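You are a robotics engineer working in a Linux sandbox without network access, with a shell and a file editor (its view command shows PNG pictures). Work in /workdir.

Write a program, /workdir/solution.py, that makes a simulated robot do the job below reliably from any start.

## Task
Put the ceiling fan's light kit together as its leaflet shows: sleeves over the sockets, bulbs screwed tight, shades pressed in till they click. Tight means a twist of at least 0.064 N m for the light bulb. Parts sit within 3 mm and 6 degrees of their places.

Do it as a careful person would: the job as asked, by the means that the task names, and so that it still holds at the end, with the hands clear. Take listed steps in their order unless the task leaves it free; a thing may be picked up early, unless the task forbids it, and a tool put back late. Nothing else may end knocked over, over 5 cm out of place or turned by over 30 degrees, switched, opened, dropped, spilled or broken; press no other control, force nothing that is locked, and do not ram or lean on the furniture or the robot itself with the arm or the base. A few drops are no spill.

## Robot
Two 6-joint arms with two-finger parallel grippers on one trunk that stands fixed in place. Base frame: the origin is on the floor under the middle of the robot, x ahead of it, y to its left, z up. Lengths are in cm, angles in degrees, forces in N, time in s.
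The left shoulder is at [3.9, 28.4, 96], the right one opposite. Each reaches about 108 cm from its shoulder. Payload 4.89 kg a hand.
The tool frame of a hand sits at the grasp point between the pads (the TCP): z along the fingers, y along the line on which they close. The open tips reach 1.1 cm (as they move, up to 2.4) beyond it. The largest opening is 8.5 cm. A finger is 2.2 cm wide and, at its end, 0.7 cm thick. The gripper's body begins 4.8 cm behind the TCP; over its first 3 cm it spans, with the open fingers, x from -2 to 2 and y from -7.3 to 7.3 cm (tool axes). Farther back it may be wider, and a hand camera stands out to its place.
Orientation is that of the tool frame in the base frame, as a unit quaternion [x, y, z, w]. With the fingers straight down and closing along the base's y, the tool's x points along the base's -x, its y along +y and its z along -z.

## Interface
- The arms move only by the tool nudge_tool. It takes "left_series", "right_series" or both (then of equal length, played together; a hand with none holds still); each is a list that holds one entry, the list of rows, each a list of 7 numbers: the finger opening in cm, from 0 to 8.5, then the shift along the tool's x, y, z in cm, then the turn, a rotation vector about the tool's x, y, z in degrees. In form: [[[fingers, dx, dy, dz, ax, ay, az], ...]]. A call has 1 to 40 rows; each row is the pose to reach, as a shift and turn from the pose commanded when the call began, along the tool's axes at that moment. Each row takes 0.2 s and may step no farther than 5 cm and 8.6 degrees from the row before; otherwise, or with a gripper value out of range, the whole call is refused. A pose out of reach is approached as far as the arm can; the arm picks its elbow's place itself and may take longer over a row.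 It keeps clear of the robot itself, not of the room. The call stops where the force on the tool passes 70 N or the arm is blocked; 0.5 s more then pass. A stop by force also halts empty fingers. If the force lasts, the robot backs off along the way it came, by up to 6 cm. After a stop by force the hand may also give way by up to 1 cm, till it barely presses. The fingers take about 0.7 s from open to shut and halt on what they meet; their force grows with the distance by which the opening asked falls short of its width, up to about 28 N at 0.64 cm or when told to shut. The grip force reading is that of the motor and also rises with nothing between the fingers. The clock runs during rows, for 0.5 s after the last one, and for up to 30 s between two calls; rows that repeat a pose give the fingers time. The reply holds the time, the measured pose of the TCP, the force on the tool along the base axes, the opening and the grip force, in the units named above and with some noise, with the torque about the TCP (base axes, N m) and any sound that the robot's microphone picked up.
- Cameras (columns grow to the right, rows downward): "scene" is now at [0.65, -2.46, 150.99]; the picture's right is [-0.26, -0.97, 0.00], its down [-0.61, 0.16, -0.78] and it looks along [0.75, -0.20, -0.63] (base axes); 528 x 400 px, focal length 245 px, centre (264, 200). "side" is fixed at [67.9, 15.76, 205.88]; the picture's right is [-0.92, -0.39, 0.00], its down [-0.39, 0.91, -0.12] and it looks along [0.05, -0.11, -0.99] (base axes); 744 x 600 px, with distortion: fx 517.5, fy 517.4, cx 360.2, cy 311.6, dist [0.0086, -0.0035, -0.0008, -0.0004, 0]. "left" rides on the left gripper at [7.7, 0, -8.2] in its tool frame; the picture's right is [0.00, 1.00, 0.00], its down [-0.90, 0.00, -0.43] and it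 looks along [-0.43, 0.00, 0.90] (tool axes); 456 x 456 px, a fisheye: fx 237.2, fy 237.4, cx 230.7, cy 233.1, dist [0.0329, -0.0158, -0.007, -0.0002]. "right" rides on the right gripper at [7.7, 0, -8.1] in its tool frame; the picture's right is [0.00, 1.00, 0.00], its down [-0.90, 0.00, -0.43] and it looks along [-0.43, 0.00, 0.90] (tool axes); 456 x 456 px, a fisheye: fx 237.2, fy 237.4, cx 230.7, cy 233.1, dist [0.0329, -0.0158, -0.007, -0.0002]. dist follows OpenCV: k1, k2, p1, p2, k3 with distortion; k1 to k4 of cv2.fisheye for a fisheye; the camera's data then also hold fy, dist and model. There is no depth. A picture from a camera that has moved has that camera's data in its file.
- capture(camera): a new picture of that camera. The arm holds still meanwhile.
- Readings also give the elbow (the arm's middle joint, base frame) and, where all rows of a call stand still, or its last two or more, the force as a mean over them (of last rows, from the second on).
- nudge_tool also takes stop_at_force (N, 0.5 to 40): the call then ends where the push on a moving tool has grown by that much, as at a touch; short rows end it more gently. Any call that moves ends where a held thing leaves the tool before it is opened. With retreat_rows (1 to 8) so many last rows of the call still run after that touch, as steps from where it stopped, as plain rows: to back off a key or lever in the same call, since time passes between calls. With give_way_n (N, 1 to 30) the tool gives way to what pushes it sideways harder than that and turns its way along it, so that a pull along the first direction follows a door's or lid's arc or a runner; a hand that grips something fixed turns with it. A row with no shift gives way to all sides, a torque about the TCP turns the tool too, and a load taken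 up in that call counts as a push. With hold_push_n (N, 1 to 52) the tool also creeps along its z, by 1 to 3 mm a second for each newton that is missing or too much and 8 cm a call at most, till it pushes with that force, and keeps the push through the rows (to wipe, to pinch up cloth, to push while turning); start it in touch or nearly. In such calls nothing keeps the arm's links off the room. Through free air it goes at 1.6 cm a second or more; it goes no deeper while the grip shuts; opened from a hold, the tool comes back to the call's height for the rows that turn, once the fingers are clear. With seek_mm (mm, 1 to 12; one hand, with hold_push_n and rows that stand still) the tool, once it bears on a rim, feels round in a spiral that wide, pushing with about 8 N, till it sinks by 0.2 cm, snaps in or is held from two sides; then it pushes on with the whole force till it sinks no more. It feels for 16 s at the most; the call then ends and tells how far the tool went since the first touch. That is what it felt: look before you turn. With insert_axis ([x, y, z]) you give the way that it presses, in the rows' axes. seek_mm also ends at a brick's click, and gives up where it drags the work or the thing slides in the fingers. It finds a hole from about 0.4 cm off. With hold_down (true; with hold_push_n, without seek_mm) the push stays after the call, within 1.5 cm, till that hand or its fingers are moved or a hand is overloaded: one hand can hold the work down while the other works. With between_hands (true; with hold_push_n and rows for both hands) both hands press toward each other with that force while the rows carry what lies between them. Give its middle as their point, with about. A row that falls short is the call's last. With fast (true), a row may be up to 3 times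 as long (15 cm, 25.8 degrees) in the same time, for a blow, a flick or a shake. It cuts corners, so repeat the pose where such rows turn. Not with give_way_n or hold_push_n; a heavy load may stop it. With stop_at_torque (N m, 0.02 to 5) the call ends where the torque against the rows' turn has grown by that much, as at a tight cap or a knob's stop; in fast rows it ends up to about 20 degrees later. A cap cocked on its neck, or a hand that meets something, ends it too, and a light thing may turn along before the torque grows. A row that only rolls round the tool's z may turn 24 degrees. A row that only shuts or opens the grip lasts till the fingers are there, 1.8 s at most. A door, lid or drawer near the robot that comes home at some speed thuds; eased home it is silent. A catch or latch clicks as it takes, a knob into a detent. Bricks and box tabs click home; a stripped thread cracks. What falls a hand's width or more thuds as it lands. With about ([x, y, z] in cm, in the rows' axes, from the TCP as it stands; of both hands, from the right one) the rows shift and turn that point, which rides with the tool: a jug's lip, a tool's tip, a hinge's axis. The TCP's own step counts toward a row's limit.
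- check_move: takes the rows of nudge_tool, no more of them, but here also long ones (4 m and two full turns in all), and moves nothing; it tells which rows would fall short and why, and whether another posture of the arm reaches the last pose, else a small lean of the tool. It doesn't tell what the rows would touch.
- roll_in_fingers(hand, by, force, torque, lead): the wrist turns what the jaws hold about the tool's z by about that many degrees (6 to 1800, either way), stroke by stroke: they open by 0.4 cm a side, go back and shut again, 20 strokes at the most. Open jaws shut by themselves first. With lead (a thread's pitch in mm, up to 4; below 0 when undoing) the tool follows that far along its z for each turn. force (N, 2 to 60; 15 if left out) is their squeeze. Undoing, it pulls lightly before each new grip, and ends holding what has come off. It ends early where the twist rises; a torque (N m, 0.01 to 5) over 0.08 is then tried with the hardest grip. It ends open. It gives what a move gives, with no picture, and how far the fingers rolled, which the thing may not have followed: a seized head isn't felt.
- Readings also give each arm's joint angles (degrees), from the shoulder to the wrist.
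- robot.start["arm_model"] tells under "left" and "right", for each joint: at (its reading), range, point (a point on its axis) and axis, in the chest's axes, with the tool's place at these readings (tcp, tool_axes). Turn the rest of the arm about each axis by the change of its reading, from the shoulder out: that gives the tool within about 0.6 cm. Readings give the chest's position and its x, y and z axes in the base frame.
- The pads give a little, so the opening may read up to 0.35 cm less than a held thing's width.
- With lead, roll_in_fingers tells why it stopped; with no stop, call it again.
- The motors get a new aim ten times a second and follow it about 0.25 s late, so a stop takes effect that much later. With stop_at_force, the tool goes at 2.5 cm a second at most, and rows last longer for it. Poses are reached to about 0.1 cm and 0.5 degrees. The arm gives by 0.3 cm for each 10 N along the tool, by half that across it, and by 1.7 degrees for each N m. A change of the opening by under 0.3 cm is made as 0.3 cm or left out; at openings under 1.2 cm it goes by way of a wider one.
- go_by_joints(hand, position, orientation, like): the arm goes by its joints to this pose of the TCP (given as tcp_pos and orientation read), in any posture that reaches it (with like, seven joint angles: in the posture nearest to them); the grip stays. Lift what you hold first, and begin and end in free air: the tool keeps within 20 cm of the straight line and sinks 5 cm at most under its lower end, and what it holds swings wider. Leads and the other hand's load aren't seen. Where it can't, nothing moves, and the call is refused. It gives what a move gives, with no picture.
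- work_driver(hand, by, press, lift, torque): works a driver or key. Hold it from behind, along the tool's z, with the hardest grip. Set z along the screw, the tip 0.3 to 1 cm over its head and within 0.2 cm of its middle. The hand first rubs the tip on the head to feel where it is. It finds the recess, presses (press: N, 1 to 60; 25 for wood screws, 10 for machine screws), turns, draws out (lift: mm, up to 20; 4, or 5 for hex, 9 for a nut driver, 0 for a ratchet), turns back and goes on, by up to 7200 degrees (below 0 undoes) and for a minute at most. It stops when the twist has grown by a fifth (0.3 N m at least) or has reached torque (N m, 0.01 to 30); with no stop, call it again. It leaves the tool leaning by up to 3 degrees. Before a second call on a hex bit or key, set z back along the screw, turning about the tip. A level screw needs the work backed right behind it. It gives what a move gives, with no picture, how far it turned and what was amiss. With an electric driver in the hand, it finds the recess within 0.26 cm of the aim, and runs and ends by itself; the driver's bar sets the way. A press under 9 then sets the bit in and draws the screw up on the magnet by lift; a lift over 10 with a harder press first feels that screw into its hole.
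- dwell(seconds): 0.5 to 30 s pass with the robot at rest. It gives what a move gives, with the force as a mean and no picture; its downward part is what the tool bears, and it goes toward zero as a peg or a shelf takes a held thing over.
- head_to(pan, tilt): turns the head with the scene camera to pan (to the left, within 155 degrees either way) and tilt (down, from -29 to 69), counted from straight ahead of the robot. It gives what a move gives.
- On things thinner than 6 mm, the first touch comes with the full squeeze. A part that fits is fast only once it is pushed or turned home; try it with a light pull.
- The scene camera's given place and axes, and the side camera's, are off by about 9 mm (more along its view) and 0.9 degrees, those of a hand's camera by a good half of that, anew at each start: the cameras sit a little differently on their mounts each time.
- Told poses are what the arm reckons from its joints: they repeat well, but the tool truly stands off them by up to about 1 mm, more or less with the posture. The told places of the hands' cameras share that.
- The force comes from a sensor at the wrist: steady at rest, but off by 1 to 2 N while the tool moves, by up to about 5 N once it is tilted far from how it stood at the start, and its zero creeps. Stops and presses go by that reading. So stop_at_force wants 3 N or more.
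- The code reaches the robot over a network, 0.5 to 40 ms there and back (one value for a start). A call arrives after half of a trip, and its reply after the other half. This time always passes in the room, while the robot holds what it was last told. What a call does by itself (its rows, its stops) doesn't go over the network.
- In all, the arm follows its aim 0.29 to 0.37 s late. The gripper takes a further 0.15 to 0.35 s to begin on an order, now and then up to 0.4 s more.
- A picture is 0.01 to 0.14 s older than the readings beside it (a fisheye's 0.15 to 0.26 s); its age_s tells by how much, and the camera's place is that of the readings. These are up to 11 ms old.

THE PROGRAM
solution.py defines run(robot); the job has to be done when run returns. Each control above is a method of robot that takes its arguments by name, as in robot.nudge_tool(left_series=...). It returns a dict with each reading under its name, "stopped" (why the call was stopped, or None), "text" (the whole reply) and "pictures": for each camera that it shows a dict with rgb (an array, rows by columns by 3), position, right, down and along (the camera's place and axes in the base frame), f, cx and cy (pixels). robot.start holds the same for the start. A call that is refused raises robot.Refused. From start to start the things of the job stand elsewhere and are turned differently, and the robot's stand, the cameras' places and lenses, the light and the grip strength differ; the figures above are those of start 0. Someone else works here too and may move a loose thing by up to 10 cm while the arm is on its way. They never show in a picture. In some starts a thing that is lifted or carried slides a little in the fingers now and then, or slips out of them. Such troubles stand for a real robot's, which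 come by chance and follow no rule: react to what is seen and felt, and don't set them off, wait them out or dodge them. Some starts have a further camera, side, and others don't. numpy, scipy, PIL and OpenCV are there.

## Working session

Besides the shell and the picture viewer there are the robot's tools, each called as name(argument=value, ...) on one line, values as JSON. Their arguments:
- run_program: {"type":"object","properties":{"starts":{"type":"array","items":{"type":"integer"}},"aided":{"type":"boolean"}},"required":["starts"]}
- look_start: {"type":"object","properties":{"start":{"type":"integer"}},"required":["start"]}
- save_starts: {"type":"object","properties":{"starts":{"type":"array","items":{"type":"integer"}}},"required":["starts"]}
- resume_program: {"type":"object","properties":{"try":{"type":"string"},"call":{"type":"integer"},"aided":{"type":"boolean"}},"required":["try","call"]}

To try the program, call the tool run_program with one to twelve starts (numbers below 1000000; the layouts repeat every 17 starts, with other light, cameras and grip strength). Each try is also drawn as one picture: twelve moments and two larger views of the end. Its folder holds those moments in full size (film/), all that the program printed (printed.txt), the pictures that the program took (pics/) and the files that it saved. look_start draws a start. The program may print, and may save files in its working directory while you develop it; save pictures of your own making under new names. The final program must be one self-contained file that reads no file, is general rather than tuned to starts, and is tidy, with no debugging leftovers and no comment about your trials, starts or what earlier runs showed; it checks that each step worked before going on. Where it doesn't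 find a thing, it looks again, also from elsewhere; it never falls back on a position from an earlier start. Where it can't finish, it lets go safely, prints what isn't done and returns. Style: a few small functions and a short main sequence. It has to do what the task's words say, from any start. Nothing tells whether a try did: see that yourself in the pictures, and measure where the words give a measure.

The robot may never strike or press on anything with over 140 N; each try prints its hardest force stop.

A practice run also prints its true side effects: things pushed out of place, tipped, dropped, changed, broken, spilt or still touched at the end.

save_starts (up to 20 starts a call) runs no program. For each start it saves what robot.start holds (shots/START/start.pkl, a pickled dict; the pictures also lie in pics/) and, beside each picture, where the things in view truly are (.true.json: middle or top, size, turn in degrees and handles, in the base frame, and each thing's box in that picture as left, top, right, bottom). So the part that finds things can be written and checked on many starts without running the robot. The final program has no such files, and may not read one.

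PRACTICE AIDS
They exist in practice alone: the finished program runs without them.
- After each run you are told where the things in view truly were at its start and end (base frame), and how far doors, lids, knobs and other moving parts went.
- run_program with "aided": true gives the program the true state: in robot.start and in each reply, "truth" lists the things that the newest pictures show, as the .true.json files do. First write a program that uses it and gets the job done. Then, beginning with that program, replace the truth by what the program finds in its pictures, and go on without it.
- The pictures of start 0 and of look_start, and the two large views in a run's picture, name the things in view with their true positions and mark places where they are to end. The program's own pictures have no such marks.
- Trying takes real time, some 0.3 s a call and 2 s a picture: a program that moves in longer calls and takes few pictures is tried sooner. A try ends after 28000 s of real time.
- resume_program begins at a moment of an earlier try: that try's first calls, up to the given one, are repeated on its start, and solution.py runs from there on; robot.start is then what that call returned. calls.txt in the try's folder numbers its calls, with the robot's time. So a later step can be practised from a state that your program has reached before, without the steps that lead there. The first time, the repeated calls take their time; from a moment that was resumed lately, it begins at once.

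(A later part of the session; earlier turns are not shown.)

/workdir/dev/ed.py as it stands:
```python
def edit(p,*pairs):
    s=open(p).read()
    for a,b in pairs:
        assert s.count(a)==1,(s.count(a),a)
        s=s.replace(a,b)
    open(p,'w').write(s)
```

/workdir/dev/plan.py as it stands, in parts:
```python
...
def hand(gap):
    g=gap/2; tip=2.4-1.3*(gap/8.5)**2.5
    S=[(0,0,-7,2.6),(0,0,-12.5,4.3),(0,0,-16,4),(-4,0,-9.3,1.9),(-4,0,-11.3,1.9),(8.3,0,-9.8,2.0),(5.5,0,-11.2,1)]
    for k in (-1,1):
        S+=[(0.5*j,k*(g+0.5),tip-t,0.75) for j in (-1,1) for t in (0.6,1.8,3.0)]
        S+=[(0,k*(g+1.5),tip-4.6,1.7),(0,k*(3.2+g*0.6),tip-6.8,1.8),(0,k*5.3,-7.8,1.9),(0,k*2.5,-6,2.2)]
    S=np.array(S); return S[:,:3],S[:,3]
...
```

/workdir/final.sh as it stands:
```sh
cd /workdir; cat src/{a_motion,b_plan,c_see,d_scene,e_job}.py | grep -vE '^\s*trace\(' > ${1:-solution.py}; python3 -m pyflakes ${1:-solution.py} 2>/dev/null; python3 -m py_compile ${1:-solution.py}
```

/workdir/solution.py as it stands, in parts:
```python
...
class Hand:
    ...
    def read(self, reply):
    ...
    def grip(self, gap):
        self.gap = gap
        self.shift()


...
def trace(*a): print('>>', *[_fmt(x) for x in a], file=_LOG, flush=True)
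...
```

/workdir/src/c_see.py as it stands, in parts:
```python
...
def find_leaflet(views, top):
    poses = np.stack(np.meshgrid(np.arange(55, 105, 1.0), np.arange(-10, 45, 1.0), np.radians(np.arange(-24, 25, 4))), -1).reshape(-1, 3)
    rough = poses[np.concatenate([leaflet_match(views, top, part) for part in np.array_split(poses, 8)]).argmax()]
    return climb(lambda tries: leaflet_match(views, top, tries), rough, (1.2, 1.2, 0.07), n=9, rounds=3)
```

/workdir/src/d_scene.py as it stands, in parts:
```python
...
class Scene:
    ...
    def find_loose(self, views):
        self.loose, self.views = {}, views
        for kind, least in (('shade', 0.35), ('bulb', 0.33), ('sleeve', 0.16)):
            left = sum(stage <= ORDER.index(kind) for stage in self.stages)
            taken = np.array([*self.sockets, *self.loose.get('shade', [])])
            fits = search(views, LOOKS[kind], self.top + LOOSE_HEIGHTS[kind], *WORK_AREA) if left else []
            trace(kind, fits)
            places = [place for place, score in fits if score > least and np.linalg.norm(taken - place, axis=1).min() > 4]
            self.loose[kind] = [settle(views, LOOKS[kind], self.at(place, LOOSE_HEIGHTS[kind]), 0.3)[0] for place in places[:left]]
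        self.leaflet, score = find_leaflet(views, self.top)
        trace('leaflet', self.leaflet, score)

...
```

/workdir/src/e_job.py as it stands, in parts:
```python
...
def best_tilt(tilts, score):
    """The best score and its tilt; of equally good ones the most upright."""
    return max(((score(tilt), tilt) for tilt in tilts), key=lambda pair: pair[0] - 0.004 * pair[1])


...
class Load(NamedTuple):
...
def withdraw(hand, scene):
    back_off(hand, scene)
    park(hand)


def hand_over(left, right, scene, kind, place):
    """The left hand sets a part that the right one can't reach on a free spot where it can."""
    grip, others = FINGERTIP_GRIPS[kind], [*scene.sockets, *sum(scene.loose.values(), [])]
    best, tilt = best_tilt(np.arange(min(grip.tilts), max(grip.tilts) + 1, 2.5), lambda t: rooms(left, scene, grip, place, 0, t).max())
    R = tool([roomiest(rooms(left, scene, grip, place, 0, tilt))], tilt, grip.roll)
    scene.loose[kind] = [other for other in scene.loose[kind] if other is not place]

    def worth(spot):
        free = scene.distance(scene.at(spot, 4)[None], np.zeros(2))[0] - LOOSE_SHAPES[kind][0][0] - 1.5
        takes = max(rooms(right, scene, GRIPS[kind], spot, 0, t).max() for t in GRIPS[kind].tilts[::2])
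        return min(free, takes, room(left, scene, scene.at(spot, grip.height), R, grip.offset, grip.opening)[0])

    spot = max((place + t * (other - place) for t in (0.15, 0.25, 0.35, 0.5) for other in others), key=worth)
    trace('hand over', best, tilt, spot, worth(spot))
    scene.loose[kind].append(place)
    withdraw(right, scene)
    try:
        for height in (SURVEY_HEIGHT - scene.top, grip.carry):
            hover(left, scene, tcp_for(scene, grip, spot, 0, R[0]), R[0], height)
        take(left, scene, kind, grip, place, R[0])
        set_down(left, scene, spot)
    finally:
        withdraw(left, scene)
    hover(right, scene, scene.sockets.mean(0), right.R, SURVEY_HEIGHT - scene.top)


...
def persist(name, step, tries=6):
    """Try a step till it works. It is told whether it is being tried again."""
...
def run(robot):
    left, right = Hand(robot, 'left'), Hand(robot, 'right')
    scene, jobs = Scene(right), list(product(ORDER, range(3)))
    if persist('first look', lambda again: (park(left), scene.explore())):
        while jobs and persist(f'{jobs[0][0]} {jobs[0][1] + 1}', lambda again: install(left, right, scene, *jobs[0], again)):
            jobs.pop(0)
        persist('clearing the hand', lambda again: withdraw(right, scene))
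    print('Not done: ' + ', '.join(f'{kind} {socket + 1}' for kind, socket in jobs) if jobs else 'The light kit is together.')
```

run_program(starts=[1,6,4,3], aided=true)

```text
start 1: the program ran to its end; ended at 333 s after 150 calls; force stops 0; side effects: none; picture: runs/048_start1/film.png
truly, at the start (base frame, cm): fan light fitter middle [84.1, -13.6, 89.6], turned -102.0 degrees; socket sleeve middle [69.7, 12.2, 87.5], turned -14.0 degrees; socket sleeve middle [82.3, 12.7, 87.5], turned 2.0 degrees; socket sleeve middle [92.2, 12.8, 87.5], turned -8.0 degrees; light bulb middle [75.5, 4.6, 90.5], turned -5.0 degrees; bell shade middle [73.1, -37.7, 90.2], turned 11.0 degrees; light bulb middle [82.0, 4.0, 90.5], turned -5.0 degrees; bell shade middle [88.4, -35.6, 90.2], turned 12.0 degrees; light bulb middle [88.5, 3.5, 90.5], turned -5.0 degrees; bell shade middle [80.3, -51.0, 90.2], turned 4.0 degrees; bulb holder middle [82.0, 4.0, 86.9], turned -95.0 degrees
truly, at the end (base frame, cm): fan light fitter middle [84.1, -13.6, 89.6], turned -102.0 degrees; socket sleeve middle [90.2, -14.8, 91.5], turned -3.0 degrees; socket sleeve middle [79.6, -5.3, 91.5], turned -9.0 degrees; socket sleeve middle [76.6, -19.3, 91.5], turned -140.0 degrees; light bulb middle [75.5, 4.6, 90.5], turned -5.0 degrees; bell shade middle [73.1, -37.7, 90.2], turned 11.0 degrees; light bulb middle [82.0, 4.0, 90.5], turned -5.0 degrees; bell shade middle [88.4, -35.6, 90.2], turned 12.0 degrees; light bulb middle [88.5, 3.5, 90.5], turned -5.0 degrees; bell shade middle [80.3, -51.0, 90.2], turned 4.0 degrees; bulb holder middle [82.0, 4.0, 86.9], turned -95.0 degrees; hall chest first centre drawer middle [79.9, -3.0, 72.1], slid to 0.0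 (shut 0.0, open 30.0); hall chest first right drawer middle [79.9, -45.0, 72.1], slid to 0.0 (shut 0.0, open 30.0)
truly, parts that move: hall chest first right drawer slides from 0 (shut) to 300 (open) mm: 0 at the start, 0 to 0 on the way, 0 at the end; hall chest first centre drawer slides from 0 (shut) to 300 (open) mm: 0 at the start, 0 to 0 on the way, 0 at the end; hall chest first left drawer slides from 0 (shut) to 300 (open) mm: 0 at the start, 0 to 0 on the way, 0 at the end; hall chest second centre drawer slides from 0 (shut) to 300 (open) mm: 0 at the start, 0 to 0 on the way, 0 at the end; hall chest second left drawer slides from 0 (shut) to 300 (open) mm: 0 at the start, 0 to 0 on the way, 0 at the end; hall chest second right drawer slides from 0 (shut) to 300 (open) mm: 0 at the start, 0 to 0 on the way, 0 at the end
sleeve 3: practice drop
practice over

start 6: the program ran to its end; ended at 330 s after 150 calls; force stops 0; side effects: none; picture: runs/048_start6/film.png
truly, at the start (base frame, cm): fan light fitter middle [83.8, -19.4, 89.6], turned -91.0 degrees; socket sleeve middle [80.8, 8.6, 87.5], turned -18.0 degrees; socket sleeve middle [78.2, 16.4, 87.5], turned 17.0 degrees; socket sleeve middle [76.0, 5.5, 87.5], turned 11.0 degrees; light bulb middle [73.6, -1.8, 90.5], turned 0.0 degrees; bell shade middle [74.3, -37.1, 90.2], turned -6.0 degrees; light bulb middle [80.1, -1.7, 90.5], turned 0.0 degrees; bell shade middle [97.3, -38.9, 90.2], turned 6.0 degrees; light bulb middle [86.6, -1.7, 90.5], turned 0.0 degrees; bell shade middle [89.6, -55.0, 90.2], turned 20.0 degrees; bulb holder middle [80.1, -1.7, 86.9], turned -90.0 degrees
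truly, at the end (base frame, cm): fan light fitter middle [83.8, -19.4, 89.6], turned -91.0 degrees; socket sleeve middle [77.8, -12.1, 91.5], turned -37.0 degrees; socket sleeve middle [77.6, -26.4, 91.5], turned 171.0 degrees; socket sleeve middle [90.0, -19.5, 91.5], turned -44.0 degrees; light bulb middle [73.6, -1.8, 90.5], turned 0.0 degrees; bell shade middle [74.3, -37.1, 90.2], turned -6.0 degrees; light bulb middle [80.1, -1.7, 90.5], turned 0.0 degrees; bell shade middle [97.3, -38.9, 90.2], turned 6.0 degrees; light bulb middle [86.6, -1.7, 90.5], turned 0.0 degrees; bell shade middle [89.6, -55.0, 90.2], turned 20.0 degrees; bulb holder middle [80.1, -1.7, 86.9], turned -90.0 degrees; hall chest first right drawer middle [79.9, -45.0, 72.1], slid to 0.0 (shut 0.0, open 30.0); hall chest first centre drawer middle [79.9, -3.0, 72.1], slid to 0.0 (shut 0.0, open 30.0)
truly, parts that move: hall chest first right drawer slides from 0 (shut) to 300 (open) mm: 0 at the start, 0 to 0 on the way, 0 at the end; hall chest first centre drawer slides from 0 (shut) to 300 (open) mm: 0 at the start, 0 to 0 on the way, 0 at the end; hall chest first left drawer slides from 0 (shut) to 300 (open) mm: 0 at the start, 0 to 0 on the way, 0 at the end; hall chest second centre drawer slides from 0 (shut) to 300 (open) mm: 0 at the start, 0 to 0 on the way, 0 at the end; hall chest second left drawer slides from 0 (shut) to 300 (open) mm: 0 at the start, 0 to 0 on the way, 0 at the end; hall chest second right drawer slides from 0 (shut) to 300 (open) mm: 0 at the start, 0 to 0 on the way, 0 at the end
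sleeve 3: practice drop
practice over

start 4: the program ran to its end; ended at 251 s after 113 calls; force stops 0; side effects: none; picture: runs/048_start4/film.png
truly, at the start (base frame, cm): fan light fitter middle [83.4, -17.1, 89.6], turned -98.0 degrees; socket sleeve middle [71.2, 14.4, 87.5], turned 31.0 degrees; socket sleeve middle [80.1, 13.2, 87.5], turned 0.0 degrees; socket sleeve middle [98.1, 0.7, 87.5], turned -3.0 degrees; light bulb middle [73.5, 4.9, 90.5], turned 6.0 degrees; bell shade middle [76.9, -36.9, 90.2], turned -2.0 degrees; light bulb middle [80.0, 5.6, 90.5], turned 6.0 degrees; bell shade middle [92.9, -36.9, 90.2], turned -5.0 degrees; light bulb middle [86.5, 6.3, 90.5], turned 6.0 degrees; bell shade middle [81.5, -53.1, 90.2], turned -24.0 degrees
truly, at the end (base frame, cm): fan light fitter middle [83.4, -17.1, 89.6], turned -98.0 degrees; socket sleeve middle [89.6, -17.9, 91.5], turned 38.0 degrees; socket sleeve middle [78.4, -9.3, 91.5], turned -40.0 degrees; socket sleeve middle [76.4, -23.4, 91.5], turned -7.0 degrees; light bulb middle [73.5, 4.9, 90.5], turned 6.0 degrees; bell shade middle [76.9, -36.9, 90.2], turned -2.0 degrees; light bulb middle [80.0, 5.6, 90.5], turned 6.0 degrees; bell shade middle [92.9, -36.9, 90.2], turned -5.0 degrees; light bulb middle [86.5, 6.3, 90.5], turned 6.0 degrees; bell shade middle [81.5, -53.1, 90.2], turned -24.0 degrees; bulb holder middle [80.0, 5.6, 86.9], turned -84.0 degrees; hall chest first centre drawer middle [79.9, -3.0, 72.1], slid to 0.0 (shut 0.0, open 30.0); hall chest first right drawer middle [79.9, -45.0, 72.1], slid to 0.0 (shut 0.0, open 30.0)
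truly, parts that move: hall chest first right drawer slides from 0 (shut) to 300 (open) mm: 0 at the start, 0 to 0 on the way, 0 at the end; hall chest first centre drawer slides from 0 (shut) to 300 (open) mm: 0 at the start, 0 to 0 on the way, 0 at the end; hall chest first left drawer slides from 0 (shut) to 300 (open) mm: 0 at the start, 0 to 0 on the way, 0 at the end; hall chest second centre drawer slides from 0 (shut) to 300 (open) mm: 0 at the start, 0 to 0 on the way, 0 at the end
sleeve 3: practice drop
practice over

start 3: the program ran to its end; ended at 322 s after 148 calls; force stops 0; side effects: none; picture: runs/048_start3/film.png
truly, at the start (base frame, cm): fan light fitter middle [87.0, -13.4, 89.6], turned -59.0 degrees; socket sleeve middle [69.4, 16.3, 87.5], turned 24.0 degrees; socket sleeve middle [82.2, 14.8, 87.5], turned -16.0 degrees; socket sleeve middle [90.6, 12.8, 87.5], turned -35.0 degrees; light bulb middle [71.3, 5.4, 90.5], turned -2.0 degrees; bell shade middle [73.5, -35.1, 90.2], turned 19.0 degrees; light bulb middle [77.8, 5.2, 90.5], turned -2.0 degrees; bell shade middle [96.5, -37.7, 90.2], turned -9.0 degrees; light bulb middle [84.3, 5.0, 90.5], turned -2.0 degrees; bell shade middle [93.7, -54.8, 90.2], turned 2.0 degrees
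truly, at the end (base frame, cm): fan light fitter middle [87.0, -13.4, 89.6], turned -59.0 degrees; socket sleeve middle [92.3, -10.3, 91.5], turned 29.0 degrees; socket sleeve middle [85.4, -22.7, 91.5], turned -38.0 degrees; socket sleeve middle [78.2, -10.4, 91.5], turned -114.0 degrees; light bulb middle [71.3, 5.4, 90.5], turned -2.0 degrees; bell shade middle [73.5, -35.1, 90.2], turned 19.0 degrees; light bulb middle [77.8, 5.2, 90.5], turned -2.0 degrees; bell shade middle [96.5, -37.7, 90.2], turned -9.0 degrees; light bulb middle [84.3, 5.0, 90.5], turned -2.0 degrees; bell shade middle [93.7, -54.8, 90.2], turned 2.0 degrees; bulb holder middle [77.8, 5.2, 86.9], turned -92.0 degrees; hall chest first centre drawer middle [79.9, -3.0, 72.1], slid to 0.0 (shut 0.0, open 30.0)
truly, parts that move: hall chest first right drawer slides from 0 (shut) to 300 (open) mm: 0 at the start, 0 to 0 on the way, 0 at the end; hall chest first centre drawer slides from 0 (shut) to 300 (open) mm: 0 at the start, 0 to 0 on the way, 0 at the end; hall chest first left drawer slides from 0 (shut) to 300 (open) mm: 0 at the start, 0 to 0 on the way, 0 at the end; hall chest second centre drawer slides from 0 (shut) to 300 (open) mm: 0 at the start, 0 to 0 on the way, 0 at the end; hall chest second left drawer slides from 0 (shut) to 300 (open) mm: 0 at the start, 0 to 0 on the way, 0 at the end; hall chest second right drawer slides from 0 (shut) to 300 (open) mm: 0 at the start, 0 to 0 on the way, 0 at the end
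sleeve 3: practice drop
practice over
```

```bash
cd /workdir; grep -E '^>> (fallen|stand up)' runs/048_start*/log.txt; grep -A45 '>> stand up left' runs/048_start*/log.txt | grep -v sweep | cut -d- -f2- | cut -c1-190 | head -50
```

```text
runs/048_start1/log.txt:>> fallen 87.06 [82.78 14.33 110.23 -4.63] 0.49
runs/048_start1/log.txt:>> stand up left 0.91 [110.23 164.63 -180.00] [69.00 -30.00] [-13.75 110.00 0.00]
runs/048_start3/log.txt:>> fallen 87.06 [81.40 13.50 30.38 -2.24] 0.62
runs/048_start3/log.txt:>> stand up left 0.89 [30.38 162.24 -180.00] [69.00 -20.00] [0.00 110.00 0.00]
runs/048_start4/log.txt:>> fallen 87.11 [99.48 18.77 93.00 2.17] 0.37
runs/048_start6/log.txt:>> fallen 87.13 [85.22 6.55 31.33 -2.00] 0.57
runs/048_start6/log.txt:>> stand up left 0.48 [31.33 162.00 -180.00] [69.00 -30.00] [-5.00 110.00 0.00]
180.00] [69.00 -30.00] [-13.75 110.00 0.00]
100 t213 r back_off/hover/go [89.90 -39.28 116.94] zyz [ -5 155   0] F [-0.6 -1.2 -1. ] tw 0.01 w 1.68 
101 t214 r back_off/hover/go [89.89 -39.27 117.05] zyz [ -5 155   0] F [-0.9 -1.3 -1.2] tw 0.02 w 1.68 
102 t218 r withdraw/park/go [45.03 -42.11 118.94] zyz [ 90 180  90] F [-0.2 -0.1  0.1] tw 0.01 w 1.68 
103 t221 l stand_up/hover/go [74.20 17.05 116.97] zyz [110 165 180] F [-0.9 -0.1 -1. ] tw 0.01 w 4.0 
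104 t223 l stand_up/hover/go [82.15 14.21 100.73] zyz [110 165 180] F [-0.5 -0.6 -1.2] tw 0.01 w 4.0 
       sleeve [83.1, 13.9, 86.9] 90
105 t229 l stand_up/grasp/go [82.93 13.92 88.80] zyz [110 165 180] F [-1.  -0.5 -0.3] tw 0.01 w 4.0 
       sleeve [83.1, 13.9, 86.9] 90
106 t231 l grasp/grip/shift [82.93 13.92 88.81] zyz [109 165 180] F [-1.6 -0.6 -0.4] tw 0.01 w 2.28 
       sleeve [82.9, 13.9, 86.9] 90
107 t232 l stand_up/grasp/go [82.96 13.91 91.64] zyz [ 112  165 -179] F [-0.5 -0.3 -1.4] tw 0.02 w 2.28 
       sleeve [82.9, 13.9, 89.8] 90
108 t235 l set_down/hover/go [75.94 16.34 113.75] zyz [ 112  165 -179] F [-0.2 -0.3 -1.2] tw 0.02 w 2.28 
109 t239 l set_down/hover/go [67.54 -29.62 113.59] zyz [-14 110   0] F [-5.8  1.9 -0.1] tw 0.04 w 2.24 
110 t249 l back_off/set_down/shift [67.53 -29.62 90.57] zyz [-14 110   0] F [-4.9  1.9  0.1] tw 0.04 w 2.24 
       sleeve [69.0, -30.0, 90.4] 1
111 t253 l set_down/lower/shift [67.57 -29.60 87.73] zyz [-14 110   0] F [-5.1  1.5  0.7] tw 0.03 w 2.24  the force on the tool changed by as much as was asked; the commanded pose now lies o
       sleeve [69.0, -29.9, 87.6] 1
>> lowered -0.36 0.00 stopped in row 18 (left hand): the force on the tool changed by as much as was asked; the commanded pose now lies on the row's line, as far along as the tool got
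112 t255 l let_go/grip/shift [67.58 -29.60 87.73] zyz [-14 110   0] F [-5.3  1.3 -0.1] tw 0.04 w 4.08 
       sleeve [69.0, -29.9, 87.5] 0
113 t256 l set_down/let_go/shift [63.91 -28.69 89.11] zyz [-14 110   0] F [-4.9  2.3 -0.2] tw 0.05 w 4.08 
114 t258 l back_off/hover/go [63.84 -28.72 101.75] zyz [-14 110   0] F [-5.9  2.1 -0.9] tw 0.04 w 4.08 
115 t260 l back_off/hover/go [63.95 -28.71 101.74] zyz [-14 110   0] F [-5.1  2.  -0.4] tw 0.04 w 4.08 
116 t262 l back_off/hover/go [63.90 -28.64 117.07] zyz [-14 110   0] F [-5.7  2.6 -0.8] tw 0.04 w 4.08 
117 t263 l back_off/hover/go [63.94 -28.74 116.94] zyz [-14 110   0] F [-5.4  1.3 -0.5] tw 0.04 w 4.08 
118 t268 l withdraw/park/go [44.89 41.95 118.78] zyz [-27 180 -27] F [-1.  -0.2 -0.1] tw 0.01 w 4.08 
>> shade (([88.25 -35.50], 0.76), ([80.25 -51.00], 0.73), ([73.00 -37.50], 0.68), ([90.25 27.25], 0.14), ([92.00 12.00], 0.12), ([82.75 30.50], 0.12), ([85.25 0.50], 0.11), ([78.25 1.25], 0.
>> bulb (([75.50 4.75], 0.59), ([82.00 4.25], 0.57), ([88.50 3.75], 0.53), ([96.50 15.50], 0.29), ([90.25 -14.50], 0.29), ([93.00 -35.75], 0.27), ([79.50 -5.00], 0.27), ([84.50 -53.00], 0.21
>> sleeve (([69.00 -29.75], 0.41), ([62.75 30.00], 0.12), ([60.75 29.75], 0.11), ([60.75 24.50], 0.10), ([103.50 34.00], 0.10), ([60.75 28.00], 0.09), ([62.75 25.75], 0.09), ([101.75 35.00],
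>> leaflet [83.37 17.13 0.07] 0.76
>> chosen sleeve 2 1.30 10 [68.88 -29.79]
-
180.00] [69.00 -20.00] [0.00 110.00 0.00]
99 t206 r back_off/hover/go [90.00 -39.20 117.11] zyz [ -5 155  -1] F [ 1.4 -0.1 -0.4] tw 0.02 w 1.64 
100 t208 r back_off/hover/go [89.98 -39.24 117.01] zyz [ -5 155  -1] F [ 2.1  0.1 -0.2] tw 0.00 w 1.64 
101 t211 r withdraw/park/go [44.96 -41.77 118.93] zyz [ 45 180  45] F [ 0.3 -0.4  1. ] tw 0.01 w 1.64 
102 t216 l stand_up/hover/go [80.90 13.23 117.03] zyz [  31  162 -180] F [ 0.1 -0.4  0.9] tw -0.02 w 4.04 
103 t219 l stand_up/hover/go [81.00 13.22 100.79] zyz [  31  162 -180] F [ 0.5 -0.2  0.5] tw -0.02 w 4.04 
       sleeve [81.0, 13.4, 86.9] 90
104 t225 l stand_up/grasp/go [81.03 13.22 88.65] zyz [  31  162 -180] F [ 0.5 -0.1  1.2] tw -0.02 w 4.04 
       sleeve [81.0, 13.4, 86.9] 90
105 t227 l grasp/grip/shift [81.02 13.20 88.67] zyz [  31  162 -180] F [ 0.4 -0.1  0.8] tw -0.02 w 2.24 
       sleeve [81.1, 13.2, 86.9] 90
106 t229 l stand_up/grasp/go [80.93 13.25 91.70] zyz [ 29 162 179] F [ 0.8 -0.7  0. ] tw -0.00 w 2.24 
       sleeve [81.0, 13.2, 90.0] 90
107 t231 l set_down/hover/go [81.05 13.32 113.76] zyz [ 29 162 179] F [0.3 0.  0.5] tw -0.02 w 2.24 
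108 t237 l set_down/hover/go [67.31 -19.97 113.85] zyz [  0 110   0] F [ 1.5 -1.7  1.4] tw -0.10 w 2.24 
109 t247 l back_off/set_down/shift [67.45 -20.08 90.58] zyz [  0 110   0] F [ 1.1 -1.9  1.7] tw -0.11 w 2.24 
```

```bash
cd /workdir; cat > /tmp/e.py <<'EOF'
import sys; sys.path.insert(0,'dev')
from ed import edit
edit('src/d_scene.py',("""        self.leaflet, score = find_leaflet(views, self.top)
        trace('leaflet', self.leaflet, score)""","""        self.leaflet = find_leaflet(views, self.top)
        trace('leaflet', self.leaflet)"""))
edit('src/c_see.py',("rough, (1.2, 1.2, 0.07), n=9, rounds=3)","rough, (1.2, 1.2, 0.07), n=9, rounds=3)[0]"))
edit('src/e_job.py',("    best, tilt = best_tilt(np.arange(min(grip.tilts)","    _, tilt = best_tilt(np.arange(min(grip.tilts)"),
 ("trace('hand over', best, tilt, spot, worth(spot))","trace('hand over', tilt, spot, worth(spot))"),
 ("        persist('clearing the hand', lambda again: withdraw(right, scene))\n","        for hand in (right, left):\n            persist(f'clearing the {hand.side} hand', lambda again: withdraw(hand, scene))\n"))
EOF
python3 /tmp/e.py; bash final.sh; python3 - <<'EOF'
import ast,re
src=open('/workdir/solution.py').read(); tree=ast.parse(src)
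for f in ast.walk(tree):
    if isinstance(f,ast.FunctionDef):
        st={n.id for n in ast.walk(f) if isinstance(n,ast.Name) and isinstance(n.ctx,ast.Store)}|{a.arg for a in f.args.args}
        ld={n.id for n in ast.walk(f) if isinstance(n,ast.Name) and isinstance(n.ctx,ast.Load)}
        if st-ld-{'_','self'}: print('unused',f.name,st-ld-{'_','self'})
        if f.end_lineno-f.lineno>26: print('long',f.name,f.end_lineno-f.lineno+1)
tops=[n.name for n in ast.walk(tree) if isinstance(n,(ast.FunctionDef,ast.ClassDef))]+[n.id for s in tree.body if isinstance(s,ast.Assign) for n in ast.walk(s) if isinstance(n,ast.Name) and isinstance(n.ctx,ast.Store)]
print('once only:',[t for t in tops if len(re.findall(r'\b'+t+r'\b',src))<2])
import builtins
defined=set(tops)|set(dir(builtins))|{n.id for n in ast.walk(tree) if isinstance(n,ast.Name) and isinstance(n.ctx,ast.Store)}|{a.arg for a in ast.walk(tree) if isinstance(a,ast.arg)}|{(a.asname or a.name) for a in ast.walk(tree) if isinstance(a,ast.alias)}|{'why'}
print('undefined:',{n.id for n in ast.walk(tree) if isinstance(n,ast.Name)}-defined)
print(len(src.splitlines()),'lines; longest',max(map(len,src.splitlines())))
EOF
grep -nE 'trace|truth|pickle|open\(|\.reply' solution.py; timeout 400 python3 dev/dry.py 0 9 10 2>&1 | grep -v tight | cut -c1-330
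```

```text
once only: []
undefined: set()
958 lines; longest 137
0 740s cpu 8 1.3@10 1.3@10 -3.0@45 ('hand over', np.float64(35.0), array([94.8,  8.8]), np.float64(1.2999999999999998)) 1.3@0 [0:75,120] 1.3@0 [0:75,120] 1.3@5 [0:75,120] 1.3@33 p20 1.3@33 p20 1.3@33 p20 {'hand l:take/hover': -0.4, 'arm l:hand_over/take': -0.4, 'hand l:hand_over/take': -0.4, 'arm l:take/grasp': -1.6, 'arm l:gras
9 693s cpu 4 1.3@15 1.3@10 1.3@35 1.3@20 [25:68,102] 1.3@0 [0:75,120] 1.3@5 [0:75,120] 1.3@33 p20 1.3@33 p20 1.3@33 p20 {}
10 686s cpu 4 1.3@10 1.3@15 1.3@35 1.3@10 [10:70,110] 1.3@0 [0:75,120] 1.3@10 [0:75,120] 1.3@33 p20 1.3@33 p20 1.3@33 p20 {}
```

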